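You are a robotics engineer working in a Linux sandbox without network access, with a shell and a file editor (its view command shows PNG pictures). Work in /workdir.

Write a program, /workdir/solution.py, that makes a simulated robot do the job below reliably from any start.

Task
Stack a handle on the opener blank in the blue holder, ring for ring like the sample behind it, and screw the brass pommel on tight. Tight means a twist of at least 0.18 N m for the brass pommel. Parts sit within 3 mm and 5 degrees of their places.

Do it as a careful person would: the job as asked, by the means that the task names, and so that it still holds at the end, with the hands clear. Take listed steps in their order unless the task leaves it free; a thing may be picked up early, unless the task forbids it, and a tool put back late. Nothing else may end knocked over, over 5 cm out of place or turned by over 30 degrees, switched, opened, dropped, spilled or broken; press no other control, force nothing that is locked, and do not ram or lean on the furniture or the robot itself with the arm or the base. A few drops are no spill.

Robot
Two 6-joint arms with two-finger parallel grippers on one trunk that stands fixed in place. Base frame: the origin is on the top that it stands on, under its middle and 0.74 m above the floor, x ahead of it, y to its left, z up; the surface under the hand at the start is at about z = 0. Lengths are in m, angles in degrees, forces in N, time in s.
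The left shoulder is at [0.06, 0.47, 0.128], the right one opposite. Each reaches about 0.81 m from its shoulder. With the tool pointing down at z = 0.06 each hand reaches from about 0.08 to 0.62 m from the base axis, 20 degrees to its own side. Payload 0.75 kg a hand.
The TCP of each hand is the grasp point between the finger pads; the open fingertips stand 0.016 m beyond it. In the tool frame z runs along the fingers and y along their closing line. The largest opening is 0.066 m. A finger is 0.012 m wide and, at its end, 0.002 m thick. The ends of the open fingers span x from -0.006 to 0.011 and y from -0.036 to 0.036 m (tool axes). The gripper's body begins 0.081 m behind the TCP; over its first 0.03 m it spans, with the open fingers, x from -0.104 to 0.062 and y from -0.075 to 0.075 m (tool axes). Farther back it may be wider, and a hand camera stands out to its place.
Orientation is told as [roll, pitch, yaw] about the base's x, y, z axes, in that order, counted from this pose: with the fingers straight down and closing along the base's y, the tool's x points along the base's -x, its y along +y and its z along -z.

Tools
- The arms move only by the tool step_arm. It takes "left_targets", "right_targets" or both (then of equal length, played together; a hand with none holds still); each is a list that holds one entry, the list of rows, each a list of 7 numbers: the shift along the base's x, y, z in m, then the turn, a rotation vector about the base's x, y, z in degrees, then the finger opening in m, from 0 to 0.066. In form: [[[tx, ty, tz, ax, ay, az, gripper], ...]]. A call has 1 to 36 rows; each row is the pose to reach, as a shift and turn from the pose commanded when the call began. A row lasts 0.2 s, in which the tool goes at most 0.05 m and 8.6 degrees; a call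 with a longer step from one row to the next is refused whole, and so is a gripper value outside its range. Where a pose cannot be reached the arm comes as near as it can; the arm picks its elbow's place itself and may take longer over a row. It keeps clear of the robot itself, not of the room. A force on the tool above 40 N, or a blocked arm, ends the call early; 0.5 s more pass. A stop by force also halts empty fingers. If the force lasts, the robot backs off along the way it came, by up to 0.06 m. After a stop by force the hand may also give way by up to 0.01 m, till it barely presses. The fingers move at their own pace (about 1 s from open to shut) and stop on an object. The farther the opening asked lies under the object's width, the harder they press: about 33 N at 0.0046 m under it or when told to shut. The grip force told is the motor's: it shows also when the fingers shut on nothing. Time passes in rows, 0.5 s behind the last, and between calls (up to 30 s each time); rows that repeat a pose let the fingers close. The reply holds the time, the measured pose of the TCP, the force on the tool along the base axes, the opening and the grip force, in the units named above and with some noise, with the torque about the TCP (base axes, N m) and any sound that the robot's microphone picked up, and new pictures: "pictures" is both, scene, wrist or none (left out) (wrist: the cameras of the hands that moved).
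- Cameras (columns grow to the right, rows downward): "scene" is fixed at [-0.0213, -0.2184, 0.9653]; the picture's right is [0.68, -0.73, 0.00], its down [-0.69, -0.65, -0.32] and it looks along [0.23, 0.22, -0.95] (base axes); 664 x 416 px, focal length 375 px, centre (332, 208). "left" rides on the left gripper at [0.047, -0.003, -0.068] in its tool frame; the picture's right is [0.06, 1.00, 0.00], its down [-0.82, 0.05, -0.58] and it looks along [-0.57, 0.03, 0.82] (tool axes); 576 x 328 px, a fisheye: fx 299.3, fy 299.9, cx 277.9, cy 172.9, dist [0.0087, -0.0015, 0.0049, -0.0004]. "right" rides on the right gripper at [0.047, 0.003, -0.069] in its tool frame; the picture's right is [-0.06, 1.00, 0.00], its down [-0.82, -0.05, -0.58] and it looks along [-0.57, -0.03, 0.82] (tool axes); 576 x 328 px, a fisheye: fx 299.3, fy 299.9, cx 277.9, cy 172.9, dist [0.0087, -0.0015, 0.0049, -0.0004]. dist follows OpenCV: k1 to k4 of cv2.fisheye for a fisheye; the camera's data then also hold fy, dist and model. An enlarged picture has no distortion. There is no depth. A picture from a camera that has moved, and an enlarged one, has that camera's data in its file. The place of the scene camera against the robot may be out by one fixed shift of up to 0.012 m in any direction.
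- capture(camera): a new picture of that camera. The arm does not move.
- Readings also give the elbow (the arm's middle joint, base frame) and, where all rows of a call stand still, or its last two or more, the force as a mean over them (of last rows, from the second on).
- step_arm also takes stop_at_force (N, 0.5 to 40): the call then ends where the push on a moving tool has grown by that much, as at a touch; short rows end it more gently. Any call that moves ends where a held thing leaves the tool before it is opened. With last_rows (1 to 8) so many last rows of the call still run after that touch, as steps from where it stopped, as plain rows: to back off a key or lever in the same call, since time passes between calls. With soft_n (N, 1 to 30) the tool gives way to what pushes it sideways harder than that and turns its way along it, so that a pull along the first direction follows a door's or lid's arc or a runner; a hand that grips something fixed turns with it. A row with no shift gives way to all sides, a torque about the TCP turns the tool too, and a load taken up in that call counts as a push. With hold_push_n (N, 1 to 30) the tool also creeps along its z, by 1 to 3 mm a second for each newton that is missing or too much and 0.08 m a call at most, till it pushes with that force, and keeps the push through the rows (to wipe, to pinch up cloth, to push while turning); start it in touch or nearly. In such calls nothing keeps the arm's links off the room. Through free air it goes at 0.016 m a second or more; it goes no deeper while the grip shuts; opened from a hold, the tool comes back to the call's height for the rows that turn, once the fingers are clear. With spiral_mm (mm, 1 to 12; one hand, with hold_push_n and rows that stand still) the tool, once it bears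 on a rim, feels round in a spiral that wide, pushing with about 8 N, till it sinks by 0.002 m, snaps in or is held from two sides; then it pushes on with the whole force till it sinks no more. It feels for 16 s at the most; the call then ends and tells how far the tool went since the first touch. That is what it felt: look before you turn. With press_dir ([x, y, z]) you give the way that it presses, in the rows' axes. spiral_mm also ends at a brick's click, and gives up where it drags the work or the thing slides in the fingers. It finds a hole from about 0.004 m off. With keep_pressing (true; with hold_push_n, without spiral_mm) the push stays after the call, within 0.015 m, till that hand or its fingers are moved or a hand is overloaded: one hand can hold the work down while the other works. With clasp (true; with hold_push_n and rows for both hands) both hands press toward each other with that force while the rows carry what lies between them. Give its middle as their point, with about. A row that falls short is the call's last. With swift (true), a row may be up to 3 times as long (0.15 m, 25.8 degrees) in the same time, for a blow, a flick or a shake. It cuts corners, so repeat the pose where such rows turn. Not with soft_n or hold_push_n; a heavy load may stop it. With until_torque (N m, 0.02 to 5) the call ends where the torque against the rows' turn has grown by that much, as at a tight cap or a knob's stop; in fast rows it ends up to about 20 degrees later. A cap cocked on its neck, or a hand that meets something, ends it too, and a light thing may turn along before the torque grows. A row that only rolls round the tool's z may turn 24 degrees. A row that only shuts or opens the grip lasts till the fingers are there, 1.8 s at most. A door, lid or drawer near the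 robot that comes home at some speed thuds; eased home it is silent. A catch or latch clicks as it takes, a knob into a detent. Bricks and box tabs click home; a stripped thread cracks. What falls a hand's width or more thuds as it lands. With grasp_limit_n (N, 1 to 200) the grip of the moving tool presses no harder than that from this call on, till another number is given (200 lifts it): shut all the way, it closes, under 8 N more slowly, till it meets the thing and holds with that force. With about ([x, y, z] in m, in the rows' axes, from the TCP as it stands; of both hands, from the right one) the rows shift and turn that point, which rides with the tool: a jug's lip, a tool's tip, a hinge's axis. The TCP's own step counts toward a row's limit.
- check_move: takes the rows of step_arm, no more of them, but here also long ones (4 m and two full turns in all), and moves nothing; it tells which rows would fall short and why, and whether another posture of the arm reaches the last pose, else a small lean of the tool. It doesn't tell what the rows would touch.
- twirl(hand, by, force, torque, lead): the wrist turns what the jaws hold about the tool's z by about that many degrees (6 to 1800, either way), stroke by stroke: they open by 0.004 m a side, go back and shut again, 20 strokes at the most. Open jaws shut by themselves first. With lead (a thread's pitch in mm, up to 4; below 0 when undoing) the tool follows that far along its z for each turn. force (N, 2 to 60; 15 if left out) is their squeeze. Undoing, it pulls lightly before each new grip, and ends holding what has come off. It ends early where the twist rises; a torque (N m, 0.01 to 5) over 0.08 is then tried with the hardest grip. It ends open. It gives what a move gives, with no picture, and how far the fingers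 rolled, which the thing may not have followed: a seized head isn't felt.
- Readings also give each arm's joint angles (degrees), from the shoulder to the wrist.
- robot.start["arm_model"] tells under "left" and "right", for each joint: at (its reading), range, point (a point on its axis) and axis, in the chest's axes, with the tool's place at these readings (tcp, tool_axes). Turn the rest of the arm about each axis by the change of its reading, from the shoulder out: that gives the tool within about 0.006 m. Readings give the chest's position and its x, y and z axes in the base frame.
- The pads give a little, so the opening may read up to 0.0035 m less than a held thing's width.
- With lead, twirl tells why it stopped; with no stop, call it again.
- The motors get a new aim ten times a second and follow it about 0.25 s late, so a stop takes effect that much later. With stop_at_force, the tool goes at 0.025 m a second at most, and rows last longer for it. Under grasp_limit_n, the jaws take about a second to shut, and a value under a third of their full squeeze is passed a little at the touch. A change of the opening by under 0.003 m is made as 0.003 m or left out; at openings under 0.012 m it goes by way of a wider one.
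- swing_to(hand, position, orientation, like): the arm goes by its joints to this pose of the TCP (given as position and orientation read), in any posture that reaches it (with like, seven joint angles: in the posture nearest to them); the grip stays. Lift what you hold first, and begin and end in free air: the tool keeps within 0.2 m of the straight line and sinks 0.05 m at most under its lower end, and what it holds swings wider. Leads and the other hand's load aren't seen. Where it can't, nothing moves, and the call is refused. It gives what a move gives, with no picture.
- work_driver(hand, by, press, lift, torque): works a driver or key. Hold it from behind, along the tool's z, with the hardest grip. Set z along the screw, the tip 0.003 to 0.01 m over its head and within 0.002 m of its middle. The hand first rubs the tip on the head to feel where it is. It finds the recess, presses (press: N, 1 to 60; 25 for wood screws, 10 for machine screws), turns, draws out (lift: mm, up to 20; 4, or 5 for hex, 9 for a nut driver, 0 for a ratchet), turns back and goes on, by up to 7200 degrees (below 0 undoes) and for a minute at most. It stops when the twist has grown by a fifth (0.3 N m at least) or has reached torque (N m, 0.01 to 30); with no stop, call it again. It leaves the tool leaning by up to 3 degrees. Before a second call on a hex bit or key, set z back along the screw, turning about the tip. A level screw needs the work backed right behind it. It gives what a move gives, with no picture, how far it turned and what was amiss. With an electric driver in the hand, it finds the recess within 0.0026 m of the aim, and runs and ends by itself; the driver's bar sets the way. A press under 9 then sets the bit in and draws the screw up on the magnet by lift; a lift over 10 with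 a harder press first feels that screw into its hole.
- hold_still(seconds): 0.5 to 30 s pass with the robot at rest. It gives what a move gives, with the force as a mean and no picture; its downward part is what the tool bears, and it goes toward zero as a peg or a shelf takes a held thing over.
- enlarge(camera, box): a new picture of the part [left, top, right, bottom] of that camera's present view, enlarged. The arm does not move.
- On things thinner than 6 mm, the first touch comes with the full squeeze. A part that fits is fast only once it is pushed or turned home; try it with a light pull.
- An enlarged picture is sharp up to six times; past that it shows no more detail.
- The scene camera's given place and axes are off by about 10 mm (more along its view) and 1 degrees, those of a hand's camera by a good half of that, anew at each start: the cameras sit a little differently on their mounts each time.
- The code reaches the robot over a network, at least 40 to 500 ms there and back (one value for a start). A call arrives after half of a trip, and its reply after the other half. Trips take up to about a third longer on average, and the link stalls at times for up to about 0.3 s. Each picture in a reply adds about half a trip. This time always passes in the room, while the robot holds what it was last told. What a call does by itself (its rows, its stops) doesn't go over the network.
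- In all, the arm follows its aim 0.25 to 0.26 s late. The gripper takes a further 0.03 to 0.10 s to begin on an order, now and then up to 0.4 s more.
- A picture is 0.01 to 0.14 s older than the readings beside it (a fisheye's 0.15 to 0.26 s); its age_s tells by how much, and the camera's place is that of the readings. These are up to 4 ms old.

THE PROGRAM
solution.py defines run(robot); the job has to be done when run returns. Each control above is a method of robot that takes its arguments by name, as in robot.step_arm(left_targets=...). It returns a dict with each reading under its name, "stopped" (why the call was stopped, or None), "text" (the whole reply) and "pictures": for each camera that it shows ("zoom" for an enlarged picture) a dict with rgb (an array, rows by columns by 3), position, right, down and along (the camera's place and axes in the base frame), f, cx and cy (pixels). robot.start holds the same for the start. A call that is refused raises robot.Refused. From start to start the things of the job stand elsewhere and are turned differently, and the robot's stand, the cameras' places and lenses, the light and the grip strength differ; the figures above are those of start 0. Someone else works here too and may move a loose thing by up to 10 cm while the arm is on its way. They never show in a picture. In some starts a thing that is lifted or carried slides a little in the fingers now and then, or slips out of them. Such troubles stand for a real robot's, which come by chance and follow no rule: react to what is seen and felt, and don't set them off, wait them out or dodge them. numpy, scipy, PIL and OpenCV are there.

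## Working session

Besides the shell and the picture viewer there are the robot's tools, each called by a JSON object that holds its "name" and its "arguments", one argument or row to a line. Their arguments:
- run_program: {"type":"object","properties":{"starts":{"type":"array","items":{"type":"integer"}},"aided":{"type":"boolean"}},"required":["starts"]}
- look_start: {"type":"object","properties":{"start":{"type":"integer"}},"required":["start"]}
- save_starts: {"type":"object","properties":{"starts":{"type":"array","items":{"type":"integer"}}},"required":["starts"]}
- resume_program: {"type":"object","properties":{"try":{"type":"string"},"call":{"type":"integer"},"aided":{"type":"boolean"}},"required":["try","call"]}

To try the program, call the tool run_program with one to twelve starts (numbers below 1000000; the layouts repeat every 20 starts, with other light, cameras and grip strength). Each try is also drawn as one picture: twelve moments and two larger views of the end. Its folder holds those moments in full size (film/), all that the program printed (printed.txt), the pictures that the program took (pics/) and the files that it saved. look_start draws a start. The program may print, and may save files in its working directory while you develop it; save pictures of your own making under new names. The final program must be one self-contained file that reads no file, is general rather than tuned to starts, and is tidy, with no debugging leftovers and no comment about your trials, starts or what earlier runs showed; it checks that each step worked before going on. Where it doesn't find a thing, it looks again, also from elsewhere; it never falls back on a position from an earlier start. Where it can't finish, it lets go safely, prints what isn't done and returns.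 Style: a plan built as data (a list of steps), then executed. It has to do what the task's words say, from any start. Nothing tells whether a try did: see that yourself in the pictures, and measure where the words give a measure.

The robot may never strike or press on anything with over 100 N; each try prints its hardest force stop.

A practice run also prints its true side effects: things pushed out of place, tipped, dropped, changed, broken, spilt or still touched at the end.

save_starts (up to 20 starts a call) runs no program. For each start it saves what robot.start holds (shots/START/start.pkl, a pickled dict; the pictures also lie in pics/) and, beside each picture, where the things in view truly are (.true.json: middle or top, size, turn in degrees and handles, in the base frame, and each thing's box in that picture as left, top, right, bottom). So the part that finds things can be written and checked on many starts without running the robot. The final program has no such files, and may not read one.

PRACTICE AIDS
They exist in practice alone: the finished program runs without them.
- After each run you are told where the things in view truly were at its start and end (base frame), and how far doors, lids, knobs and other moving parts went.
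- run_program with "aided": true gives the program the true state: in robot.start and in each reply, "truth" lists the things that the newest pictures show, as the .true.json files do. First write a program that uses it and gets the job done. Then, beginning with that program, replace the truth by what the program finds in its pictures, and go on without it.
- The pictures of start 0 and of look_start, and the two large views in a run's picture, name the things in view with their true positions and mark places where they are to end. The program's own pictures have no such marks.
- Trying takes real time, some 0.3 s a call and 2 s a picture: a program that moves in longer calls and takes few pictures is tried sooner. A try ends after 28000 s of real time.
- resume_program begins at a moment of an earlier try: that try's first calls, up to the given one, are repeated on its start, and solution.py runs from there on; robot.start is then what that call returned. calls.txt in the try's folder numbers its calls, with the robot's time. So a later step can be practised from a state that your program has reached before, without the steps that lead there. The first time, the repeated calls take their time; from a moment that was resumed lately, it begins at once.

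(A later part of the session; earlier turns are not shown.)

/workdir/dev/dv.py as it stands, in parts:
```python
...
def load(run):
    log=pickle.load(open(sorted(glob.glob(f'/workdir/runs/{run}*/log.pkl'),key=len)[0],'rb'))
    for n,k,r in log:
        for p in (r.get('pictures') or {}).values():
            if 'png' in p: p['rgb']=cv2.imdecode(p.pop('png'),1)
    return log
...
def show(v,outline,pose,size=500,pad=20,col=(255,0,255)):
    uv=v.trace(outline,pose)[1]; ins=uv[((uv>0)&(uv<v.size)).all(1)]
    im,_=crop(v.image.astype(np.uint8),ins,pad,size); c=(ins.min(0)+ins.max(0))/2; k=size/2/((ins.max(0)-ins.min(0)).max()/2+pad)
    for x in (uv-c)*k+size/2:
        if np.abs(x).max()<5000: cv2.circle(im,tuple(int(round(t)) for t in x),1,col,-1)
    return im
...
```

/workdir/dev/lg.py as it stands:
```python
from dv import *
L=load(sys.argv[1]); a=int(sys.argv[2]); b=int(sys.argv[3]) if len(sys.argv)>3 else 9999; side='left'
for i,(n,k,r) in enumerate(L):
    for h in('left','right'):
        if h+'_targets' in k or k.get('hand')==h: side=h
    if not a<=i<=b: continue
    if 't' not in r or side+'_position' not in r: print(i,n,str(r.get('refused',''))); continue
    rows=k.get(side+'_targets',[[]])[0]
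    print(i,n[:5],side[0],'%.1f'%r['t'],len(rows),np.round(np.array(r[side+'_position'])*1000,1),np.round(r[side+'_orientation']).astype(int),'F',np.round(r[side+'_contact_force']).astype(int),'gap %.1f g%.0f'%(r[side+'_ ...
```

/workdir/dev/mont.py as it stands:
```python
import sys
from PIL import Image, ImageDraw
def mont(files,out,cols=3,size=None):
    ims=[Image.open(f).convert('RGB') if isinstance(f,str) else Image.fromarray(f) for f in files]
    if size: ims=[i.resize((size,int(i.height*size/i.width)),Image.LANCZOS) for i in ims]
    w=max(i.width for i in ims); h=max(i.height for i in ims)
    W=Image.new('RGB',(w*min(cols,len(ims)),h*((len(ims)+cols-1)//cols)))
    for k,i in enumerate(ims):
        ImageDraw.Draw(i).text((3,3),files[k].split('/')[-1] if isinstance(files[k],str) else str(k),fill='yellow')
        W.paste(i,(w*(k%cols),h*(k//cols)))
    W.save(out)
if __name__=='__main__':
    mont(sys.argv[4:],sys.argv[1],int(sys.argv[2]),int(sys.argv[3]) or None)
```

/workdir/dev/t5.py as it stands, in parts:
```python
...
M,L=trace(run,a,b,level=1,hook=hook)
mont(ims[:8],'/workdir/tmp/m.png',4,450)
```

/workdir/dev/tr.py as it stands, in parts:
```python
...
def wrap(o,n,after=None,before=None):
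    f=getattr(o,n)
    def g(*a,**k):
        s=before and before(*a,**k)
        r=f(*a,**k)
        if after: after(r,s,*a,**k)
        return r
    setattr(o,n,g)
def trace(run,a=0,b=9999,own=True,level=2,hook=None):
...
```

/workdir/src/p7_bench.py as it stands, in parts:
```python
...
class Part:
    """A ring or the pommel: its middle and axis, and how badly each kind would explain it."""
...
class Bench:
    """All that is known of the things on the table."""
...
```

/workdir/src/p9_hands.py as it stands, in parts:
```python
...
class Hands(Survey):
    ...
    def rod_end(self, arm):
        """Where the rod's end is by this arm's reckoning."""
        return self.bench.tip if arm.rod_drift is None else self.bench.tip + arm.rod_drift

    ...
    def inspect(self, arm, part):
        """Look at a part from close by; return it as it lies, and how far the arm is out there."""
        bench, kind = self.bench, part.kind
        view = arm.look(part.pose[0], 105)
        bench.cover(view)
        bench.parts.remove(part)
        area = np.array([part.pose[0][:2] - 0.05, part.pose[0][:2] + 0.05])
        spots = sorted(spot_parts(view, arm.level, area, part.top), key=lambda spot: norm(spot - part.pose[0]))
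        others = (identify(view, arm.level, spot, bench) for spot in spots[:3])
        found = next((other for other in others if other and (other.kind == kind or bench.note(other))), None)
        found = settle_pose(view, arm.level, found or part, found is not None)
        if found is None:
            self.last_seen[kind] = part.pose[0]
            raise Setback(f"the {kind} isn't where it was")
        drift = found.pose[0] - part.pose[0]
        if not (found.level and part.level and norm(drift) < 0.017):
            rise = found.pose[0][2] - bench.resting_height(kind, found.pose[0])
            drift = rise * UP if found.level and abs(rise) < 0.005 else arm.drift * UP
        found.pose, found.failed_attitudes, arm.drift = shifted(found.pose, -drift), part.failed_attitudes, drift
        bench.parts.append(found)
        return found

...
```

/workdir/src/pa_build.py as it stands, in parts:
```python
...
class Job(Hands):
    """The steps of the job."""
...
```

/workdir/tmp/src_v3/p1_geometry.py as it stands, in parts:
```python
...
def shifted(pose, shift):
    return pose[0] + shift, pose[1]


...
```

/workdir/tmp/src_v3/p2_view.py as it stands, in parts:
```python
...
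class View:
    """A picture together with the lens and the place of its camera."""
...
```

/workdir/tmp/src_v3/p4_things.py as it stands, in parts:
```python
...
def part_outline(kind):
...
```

View /workdir/runs/026_start27/film.png

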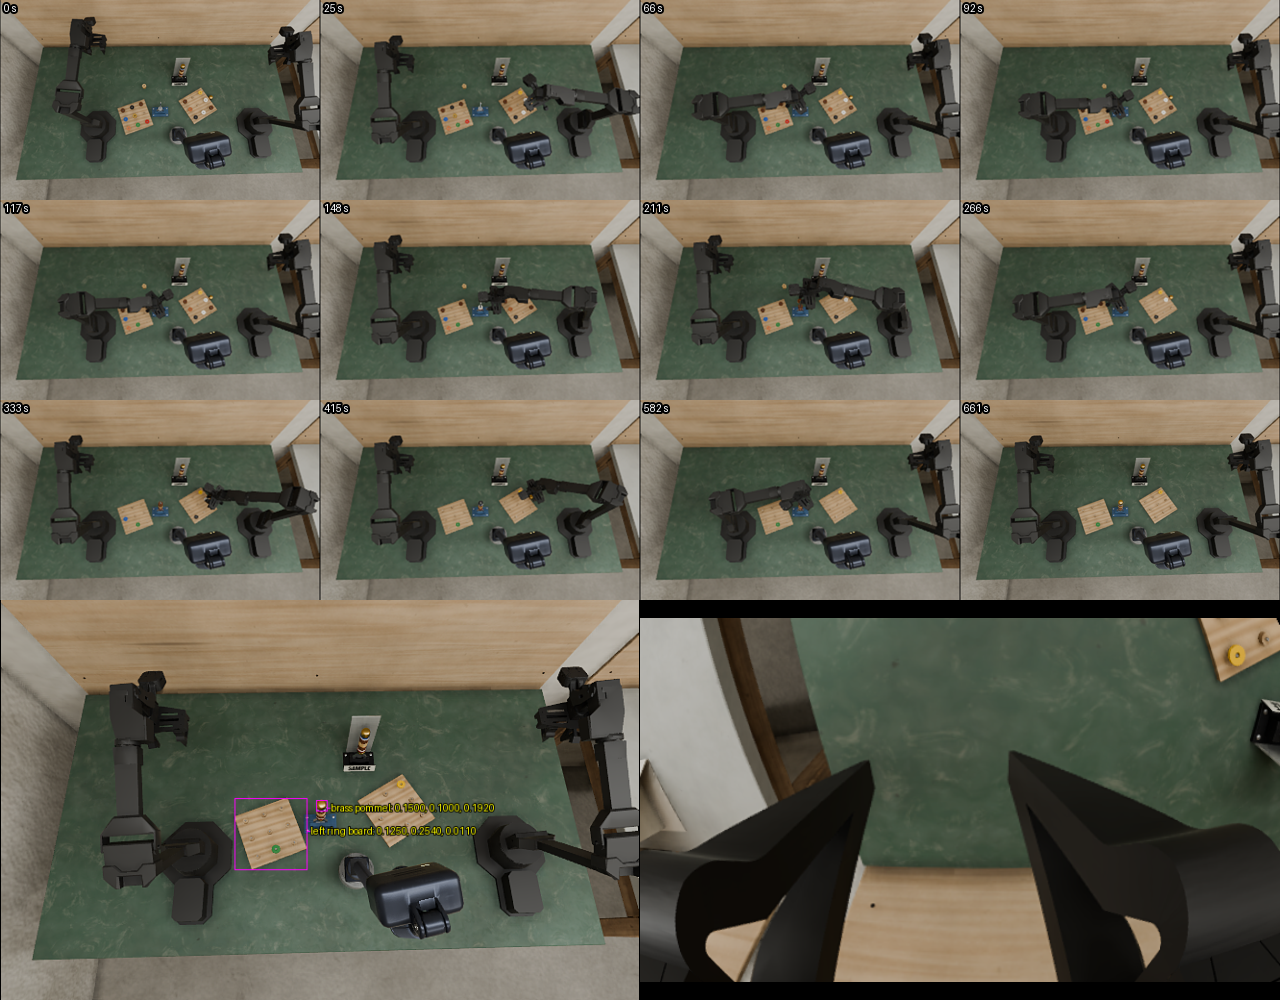

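```bash
cd /workdir/dev; cat > insp.py <<'E'
"""insp.py RUN from to : show the inspect pictures with the result"""
from tr import *
run,a,b=sys.argv[1],int(sys.argv[2]),int(sys.argv[3])
ims=[]
def hook(M,P):
    def after(r,s,v,level,part,lv):
        if M.R.i<a: return
        pose=(r or part).pose
        im=show(v,M.part_outline(part.kind),pose,400,70,(255,0,255) if r else (0,0,255))
        cv2.putText(im,f'{M.R.i} {part.kind[:8]} lv={lv}',(5,390),0,.7,(255,255,255),2); ims.append(im)
    wrap(M,'settle_pose',after)
trace(run,9999,b,level=0,hook=hook)
mont(ims[:12],'/workdir/tmp/m.png',4,400)
E
python3 insp.py 026_start27 256 300
```

```text
End 301 step_arm
```

View /workdir/tmp/m.png

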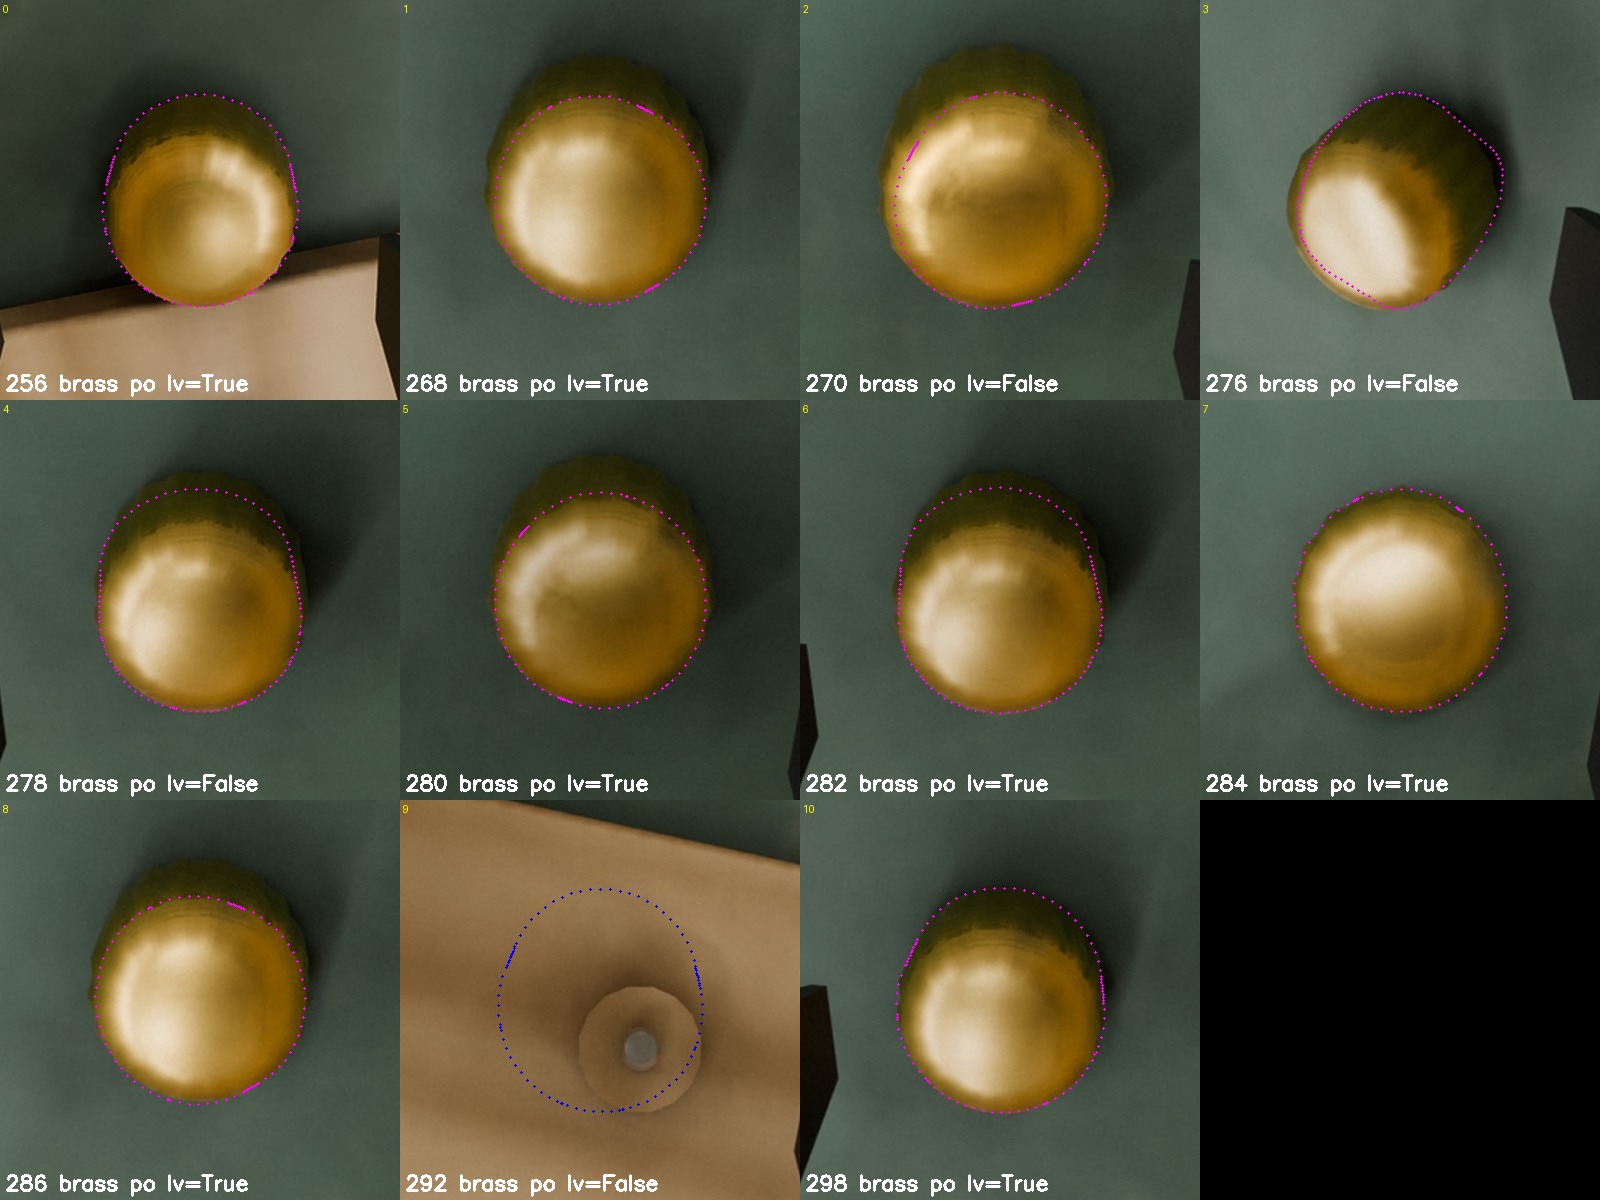

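```bash
cd /workdir/dev; for r in 026_start24 026_start34 026_start20; do echo == $r; python3 tr.py $r 0 9999 1 2>&1 | grep -v "settle True" | grep -B3 -A4 '!! st' | cut -c1-170; done
```

```text
== 026_start24
[130 t220] tip [308.1  55.9 193.9]
[135 t226] load [ 3.2 -0.3 10.6] [-0.34 -0.03 -0.94] was [ 3.2 -0.3 10.5] [-0.34 -0.03 -0.94]
[139 t231] PICK l maple sleeve [452.  132.6  10. ] cost 0.48 tilt 20 mid [ 4.  0. 11.] tilts [20, 26, 32, 38, 45, 54, 63]
[141 t235] !! stack ring 8 (maple sleeve): the maple sleeve isn't where it was
[141 t235] SEARCH ('maple sleeve',) {'thorough': False}
[143 t239] PICK l maple sleeve [466.5 151.5  10. ] cost 0.48 tilt 20 mid [ 4.  0. 11.] tilts [20, 26, 32, 38, 45, 54, 63]
[145 t242] inspect l maple sleeve [466.5 151.5  10. ] tilt 0 drift [-0.2  4.3  3.3]
[151 t252] load [ 4.5 -0.3 10.4] [-0.34 -0.01 -0.94] was [ 4.6 -0.  10.4] [-0.34 -0.   -0.94]
--
[273 t460] inspect r brass pommel [ 306.4 -261.    18. ] tilt 0 drift [-0.4 -1.6 -0.3]
[277 t467] SET DOWN right
[282 t478] PICK l brass pommel [140.1  -1.3   9. ] cost 0.72 tilt 0 mid [ 1.5  0.  10. ] tilts [0]
[285 t488] !! start the pommel on the rod: the brass pommel isn't where it was
[285 t488] SEARCH ('brass pommel',) {'thorough': False}
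[288 t497] PICK l brass pommel [170.1  57.6   9. ] cost 0.72 tilt 0 mid [ 1.5  0.  10. ] tilts [0]
[291 t507] inspect l brass pommel [175.4  59.8   6. ] tilt 8 drift [0.  0.  1.9]
[297 t521] load [ 4.3 -0.3  9.1] [ 0. -0. -1.] was [ 2.1  0.  12.2] [ 0. -0. -1.]
== 026_start34
[142 t228] PICK l maple sleeve [165.9 139.4  36.4] cost 3.51 tilt 60 mid [4. 0. 7.] tilts [20, 26, 32, 38, 45, 54, 63]
[145 t244] inspect l maple sleeve [162.1 152.7  19.7] tilt 43 drift [0.  0.  9.3]
[149 t259] inspect l maple sleeve [179.9 149.3   4.2] tilt 90 drift [0.  0.  9.3]
[149 t259] !! stack ring 8 (maple sleeve): the maple sleeve can't be reached as it lies
[149 t259] PICK r maple sleeve [ 150.2 -100.8   16. ] cost 3.68 tilt 31 mid [ 4.  0. 22.] tilts [26, 32, 38, 45, 54, 63]
[154 t282] inspect r maple sleeve [ 149.2 -102.    10.5] tilt 87 drift [ 0.   0.  -0.6]
[154 t282] !! stack ring 8 (maple sleeve): the maple sleeve can't be reached as it lies
[154 t282] PICK r maple sleeve [293.9 -55.3  28.8] cost 3.71 tilt 42 mid [4. 0. 9.] tilts [26, 32, 38, 45, 54, 63]
[156 t294] inspect r maple sleeve [282.7 -66.4  27.4] tilt 86 drift [ 0.   0.  -0.6]
[159 t306] !! stack ring 8 (maple sleeve): the maple sleeve isn't where it was
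[159 t306] SEARCH ('maple sleeve',) {'thorough': False}
[161 t311] PICK l maple sleeve [411.5 132.7  10. ] cost 0.48 tilt 20 mid [ 4.  0. 11.] tilts [20, 26, 32, 38, 45, 54, 63]
[164 t325] inspect l maple sleeve [411.5 132.7  10. ] tilt 0 drift [-1.3 -1.5  7.1]
[166 t332] inspect l maple sleeve [411.5 132.7  10. ] tilt 0 drift [-0.7 -3.2  8.3]
--
[214 t409] tip [242.5  54.6 197.4]
[219 t415] load [3.5 0.3 8.1] [-0.34 -0.   -0.94] was [3.5 0.3 8. ] [-0.35 -0.   -0.94]
[223 t420] PICK l leather washer [201.6 321.4  21.5] cost 0.12 tilt 20 mid [ 4. -0.  9.] tilts [20, 26, 32, 38, 45, 54, 63]
[225 t423] !! stack ring 11 (leather washer): the leather washer isn't where it was
[225 t423] SEARCH ('leather washer',) {'thorough': False}
[229 t433] PICK r leather washer [282.1 -85.5  21.5] cost 0.50 tilt 26 mid [4. 0. 9.] tilts [26, 32, 38, 45, 54, 63]
[232 t441] inspect r leather washer [282.1 -85.5  21.5] tilt 0 drift [-1.3 -0.1  0. ]
[239 t452] load [ 5.5  0.3 11.8] [-0.44  0.   -0.9 ] was [3.9 0.  8.7] [-0.44  0.   -0.9 ]
--
[272 t503] load [ 3.9  0.2 10.6] [-0.34 -0.   -0.94] was [ 4.5 -0.  11.2] [-0.34 -0.   -0.94]
[272 t503] tip [243.4  52.7 182.1]
[274 t505] load [ 3.9  0.2 10.6] [-0.34 -0.   -0.94] was [ 3.9  0.2 10.6] [-0.34 -0.   -0.94]
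[274 t505] !! stack ring 13 (blue spacer): the rod's end doesn't show
[276 t508] load [ 3.8  0.2 10.7] [-0.34 -0.   -0.94] was [ 3.9  0.2 10.6] [-0.34 -0.   -0.94]
[276 t508] tip [242.3  54.3 197.8]
[279 t512] load [ 3.9  0.2 10.6] [-0.34 -0.   -0.94] was [ 3.8  0.2 10.7] [-0.34 -0.   -0.94]
[283 t517] PICK r black spacer [ 170.  -115.1   19.5] cost 1.22 tilt 26 mid [ 4.  0. 11.] tilts [26, 32, 38, 45, 54, 63]
== 026_start20
[229 t328] PICK l blue spacer [365.3 225.2  19.5] cost 0.00 tilt 20 mid [ 4.  0. 12.] tilts [20, 26, 32, 38, 45, 54, 63]
[232 t335] inspect l blue spacer [365.3 225.2  19.5] tilt 0 drift [ 2.8 11.9  2.1]
[238 t343] load [ 4.4  0.5 11.5] [-0.35 -0.01 -0.94] was [ 4.4  0.  11.9] [-0.35 -0.   -0.94]
[238 t343] !! stack ring 13 (blue spacer): the rod's end doesn't show
[240 t346] load [ 4.4  0.5 11.5] [-0.35 -0.01 -0.94] was [ 4.4  0.5 11.5] [-0.35 -0.01 -0.94]
[240 t346] tip [256.6   4.2 196.2]
[243 t350] load [ 4.4  0.5 11.6] [-0.35 -0.01 -0.94] was [ 4.4  0.5 11.5] [-0.35 -0.01 -0.94]
[247 t353] PICK l black spacer [444.7 204.3  19.5] cost 0.00 tilt 20 mid [ 4.  0. 12.] tilts [20, 26, 32, 38, 45, 54, 63]
```

```bash
cd /workdir/dev; cat > pv.py <<'E'
"""pv.py RUN:i,j,k ... : raw pictures by call number"""
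from dv import *
ims=[]
for arg in sys.argv[1:]:
    run,idx=arg.split(':'); L=load(run)
    for i in map(int,idx.split(',')):
        for c,p in (L[i][2].get('pictures') or {}).items():
            im=p['rgb'].copy(); cv2.putText(im,f'{run[4:]} {i}',(5,25),0,.8,(255,0,255),2); ims.append(im)
mont(ims,'/workdir/tmp/m.png',4 if len(ims)>6 else 3,450 if len(ims)>6 else 560)
E
python3 pv.py 026_start24:141,143,285,288,291 026_start34:142,145,149,161,225,272 026_start20:238; python3 lg.py 026_start24 276 292 | cut -c1-120
```

```text
276 step_ r 465.0 1 [ 301.1 -261.6   27. ] [ 0  0 42] F [-1 -2  3] gap 24.7 g22  []
277 step_ r 466.8 5 [ 301.1 -261.7   55.5] [ 0  1 42] F [ 0  1 -6] gap 24.7 g22  []
278 step_ r 470.6 15 [135.   -3.   47.2] [  0   1 122] F [ 0 -1  2] gap 24.7 g22  []
279 step_ r 472.4 5 [135.9  -2.8  23.5] [  0   1 122] F [-1  1  2] gap 24.7 g22  []
280 step_ r 474.1 5 [135.4  -3.6  16.1] [  0   1 122] F [ 0 -1  8] gap 24.7 g22  []
281 step_ r 476.1 1 [135.5  -3.9  16.1] [  0   1 122] F [0 2 1] gap 41.6 g0  []
282 step_ r 477.9 5 [134.3  -4.   49. ] [  0   1 122] F [ 0 -1 -4] gap 41.6 g0  []
283 step_ r 482.7 20 [ 279.6 -469.9  308.2] [0 0 0] F [5 0 3] gap 41.6 g0  []
284 step_ l 487.5 20 [130.3  -4.   50.7] [  1   0 -83] F [ 0 -1  3] gap 42.0 g0  []
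285 enlarge 
286 step_ l 492.8 19 [280.6 469.  309.2] [0 0 0] F [5 0 4] gap 42.0 g0  []
287 step_ r 497.2 18 [ 74.7 -68.1 201.1] [ 0  0 52] F [ 1 -8 -2] gap 65.7 g0  []
288 enlarge 
289 step_ r 502.4 16 [ 280.7 -470.8  309.4] [0 0 0] F [6 2 4] gap 65.7 g0  []
290 step_ l 506.8 18 [162.7  54.8  51.8] [  1   0 -78] F [ 2 -2  3] gap 42.0 g0  []
291 enlarge 
292 step_ l 510.3 10 [168.3  55.3  20.3] [ -1   8 -73] F [ 0 -2  3] gap 42.0 g0  []
```

View /workdir/tmp/m.png

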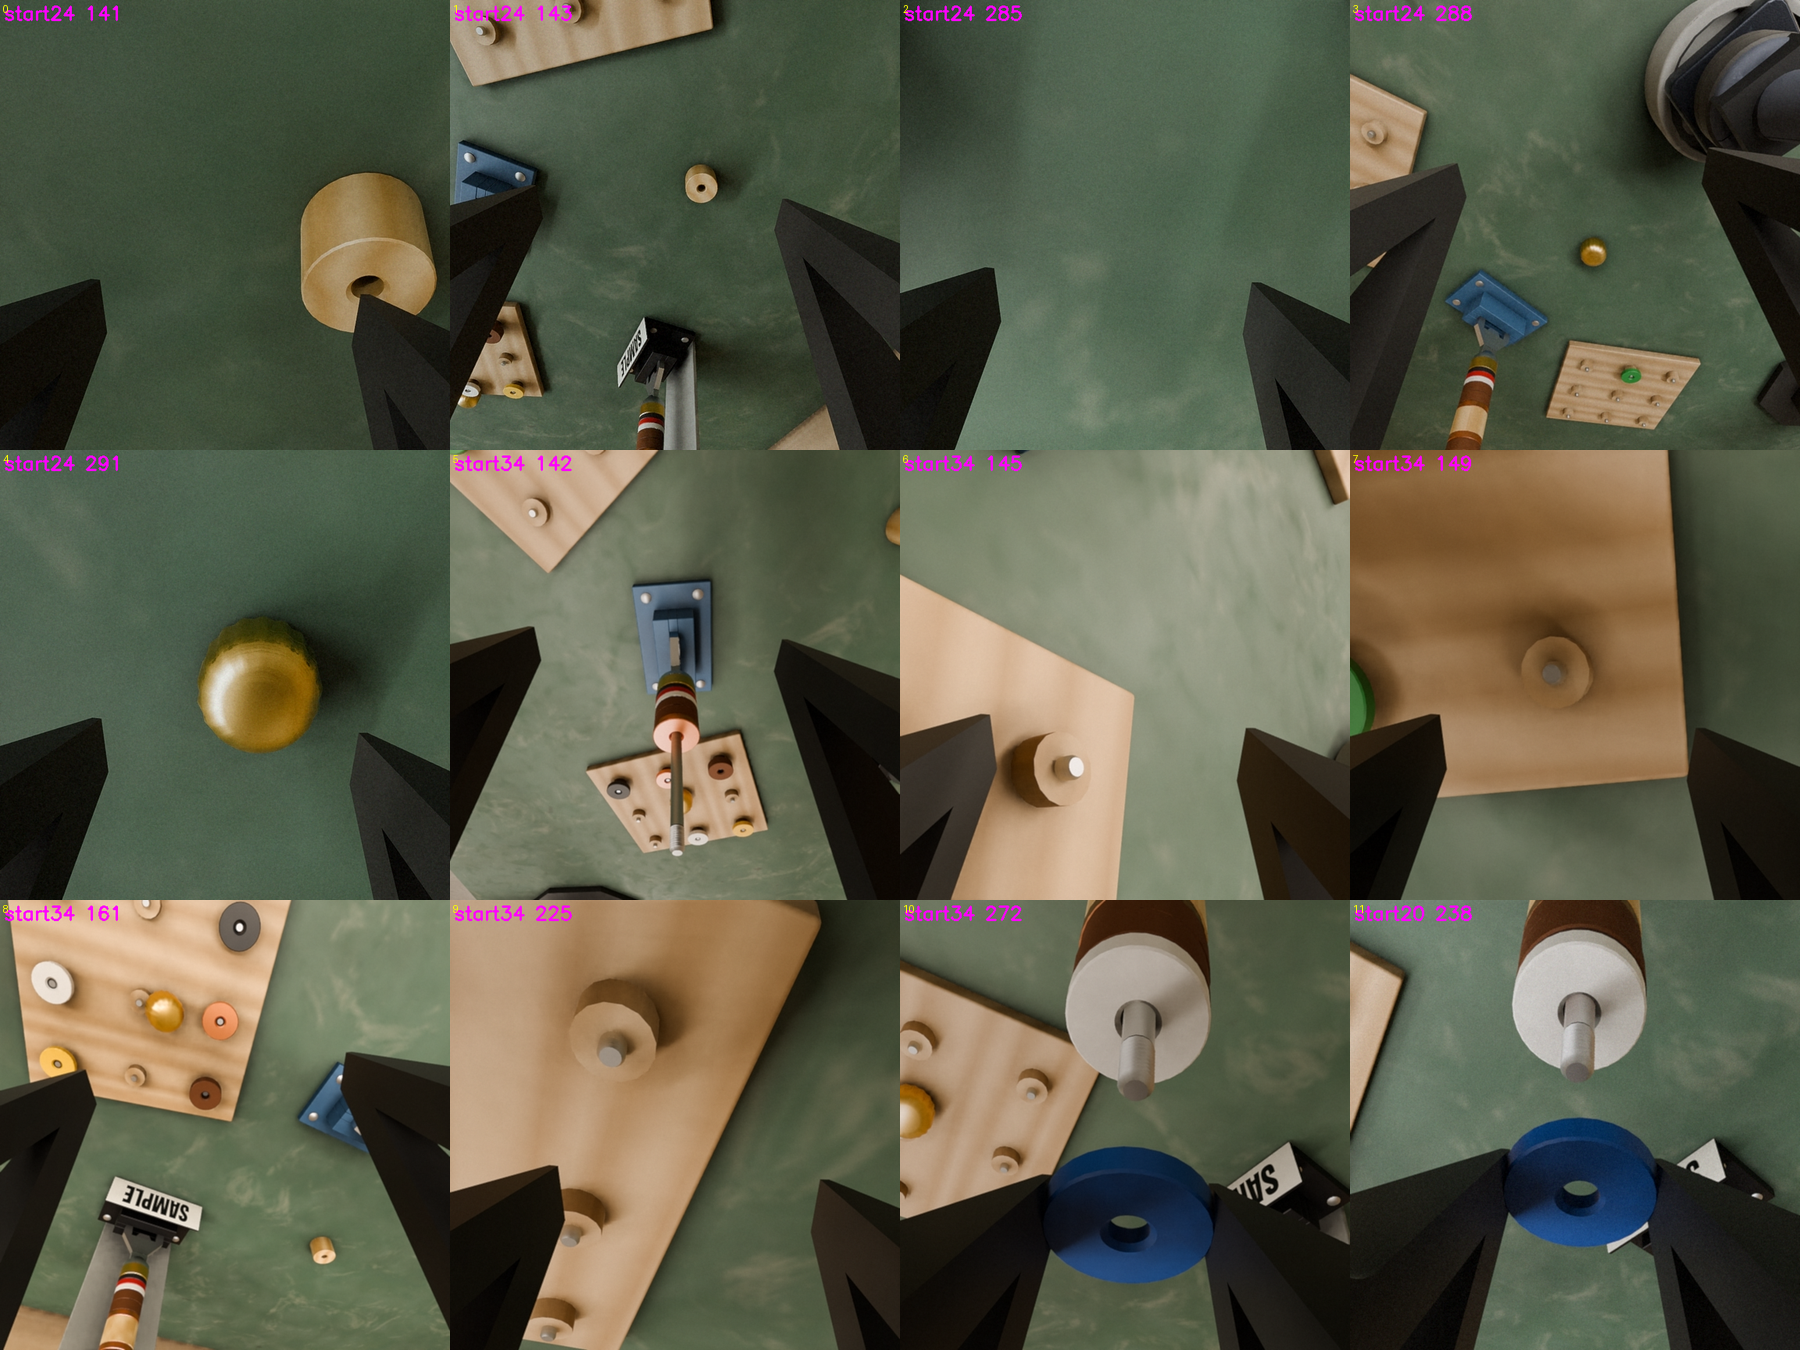

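```bash
cd /workdir/dev; cat > collect.py <<'E'
"""collect.py RUN... : store the inputs of the perception calls in tmp/sets/RUN.pkl"""
from tr import *
import copy,os
os.makedirs('/workdir/tmp/sets',exist_ok=True)
def slim(v): return dict(png=cv2.imencode('.png',v.image.astype(np.uint8))[1],focal=v.focal,centre=v.centre,pose=v.pose,covered=cv2.imencode('.png',v.covered)[1])
def bench(b): return dict(boards=list(b.boards),holder=b.holder,sample=b.sample,stacked=list(b.stacked),parts=[(p.kind,p.pose,dict(p.doubt)) for p in b.parts])
for run in sys.argv[1:]:
    D=[]
    def hook(M,P):
        last={}
        wrap(M.Arm,'look',lambda r,s,arm,*x:last.update(v=slim(r),i=M.R.i))
        def rec(name,**k): D.append(dict(name=name,run=run,i=M.R.i,**k)); return D[-1]
        f0=M.Job.inspect
        def insp(J,arm,part):
            d=dict(kind=part.kind,pose=part.pose,level=arm.level,bench=bench(J.bench),drift=arm.drift,out=None)
            try: r=f0(J,arm,part); d['out']=(shifted(r.pose,arm.drift)); return r
            finally: rec('inspect',view=last['v'],**d)
        M.Job.inspect=insp
        f1=M.Job.measure_tip
        def tip(J,arm,v):
            d=dict(view=slim(v),tip=J.rod_end(arm),bench=bench(J.bench),side=arm.side,first=arm.rod_drift is None,level=arm.level,out=None)
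            try: f1(J,arm,v); d['out']=J.rod_end(arm)
            finally: rec('tip',**d)
        M.Job.measure_tip=tip
        f2=M.Job.measure_load
        def ld(J,arm,v):
            d=dict(view=slim(v),kind=arm.load.kind,pose=arm.load.pose,tool=arm.tool,level=arm.level,out=None)
            try: f2(J,arm,v); d['out']=arm.load.pose
            finally: rec('load',**d)
        M.Job.measure_load=ld
        wrap(M.Job,'note_parts',None,lambda J,arm,v,pt,sought=None:rec('note',view=slim(v),point=pt,sought=sought,level=arm.level,bench=bench(J.bench)))
        if hasattr(M.Job,'find_pommel'): wrap(M.Job,'find_pommel',lambda r,s,J,arm:rec('pommel',view=last['v'],pose=s,out=J.pommel,level=arm.level),lambda J,arm:J.pommel)
    with contextlib.redirect_stdout(io.StringIO()): trace(run,9999,9999,level=0,hook=hook)
    pickle.dump(D,open(f'/workdir/tmp/sets/{run}.pkl','wb')); print(run,len(D))
E
cat >> dv.py <<'E'
def mkview(d):
    v=View(dict(rgb=cv2.imdecode(d['png'],1),f=d['focal'][0],fy=d['focal'][1],cx=d['centre'][0],cy=d['centre'][1],right=[1,0,0],down=[0,1,0],along=[0,0,1],position=[0,0,0]),d['pose'])
    v.covered[:]=cv2.imdecode(d['covered'],0); return v
def mkbench(d):
    b=Bench([np.array([.06,.47,.128]),np.array([.06,-.47,.128])]); b.boards=list(d['boards']); b.holder=d['holder']; b.sample=d['sample']; b.stacked=list(d['stacked']); b.parts=[Part(k,p,dict(x)) for k,p,x in d['parts']]; return b
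def cases(name,runs='*'):
    for f in sorted(glob.glob(f'/workdir/tmp/sets/{runs}.pkl')):
        for d in pickle.load(open(f,'rb')):
            if d['name']==name: yield d
def mm(v): return np.round(np.array(v)*1000,1)
E
(python3 collect.py 026_start27 026_start20 018_start1 & python3 collect.py 026_start24 026_start34 018_start3; wait)
```

```text
026_start24 81
026_start34 87
018_start3 64
026_start27 86
026_start20 76
018_start1 69
```

```bash
cd /workdir; ls; wc -l src/*.py; cat dev/build.sh; ls runs; ls tmp/sets
```

```text
__pycache__
dev
pics
runs
shots
solution.py
src
start0
tmp
   15 src/p0_head.py
  123 src/p1_geometry.py
  152 src/p2_view.py
   59 src/p3_kin.py
  159 src/p4_things.py
   48 src/p5_find.py
  248 src/p6_arm.py
  316 src/p7_bench.py
  250 src/p8_survey.py
  282 src/p9_hands.py
  345 src/pa_build.py
 1997 total
#!/bin/bash
# build.sh [extra files...] -> solution.py
cd /workdir; cat src/p*.py "$@" > solution.py; python3 -m py_compile solution.py && wc -l solution.py
002_start1
003_start0
004_start0
005_start0
005_start3
006_start0
007_start0
007_start1
008_start1
008_start10
008_start11
008_start12
008_start14
008_start16
008_start17
008_start2
008_start3
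008_start6
008_start7
008_start8
009_start0
009_start7
010_start7
011_start2
011_start3
012_start3
013_start3
014_start3
015_start3
016_start1
016_start3
017_start4
018_start1
018_start3
019_start3
020_start1
021_start1
022_start3
023_start3
024_start3
025_start1
026_start20
026_start24
026_start27
026_start34
018_start1.pkl
018_start3.pkl
026_start20.pkl
026_start24.pkl
026_start27.pkl
026_start34.pkl
```

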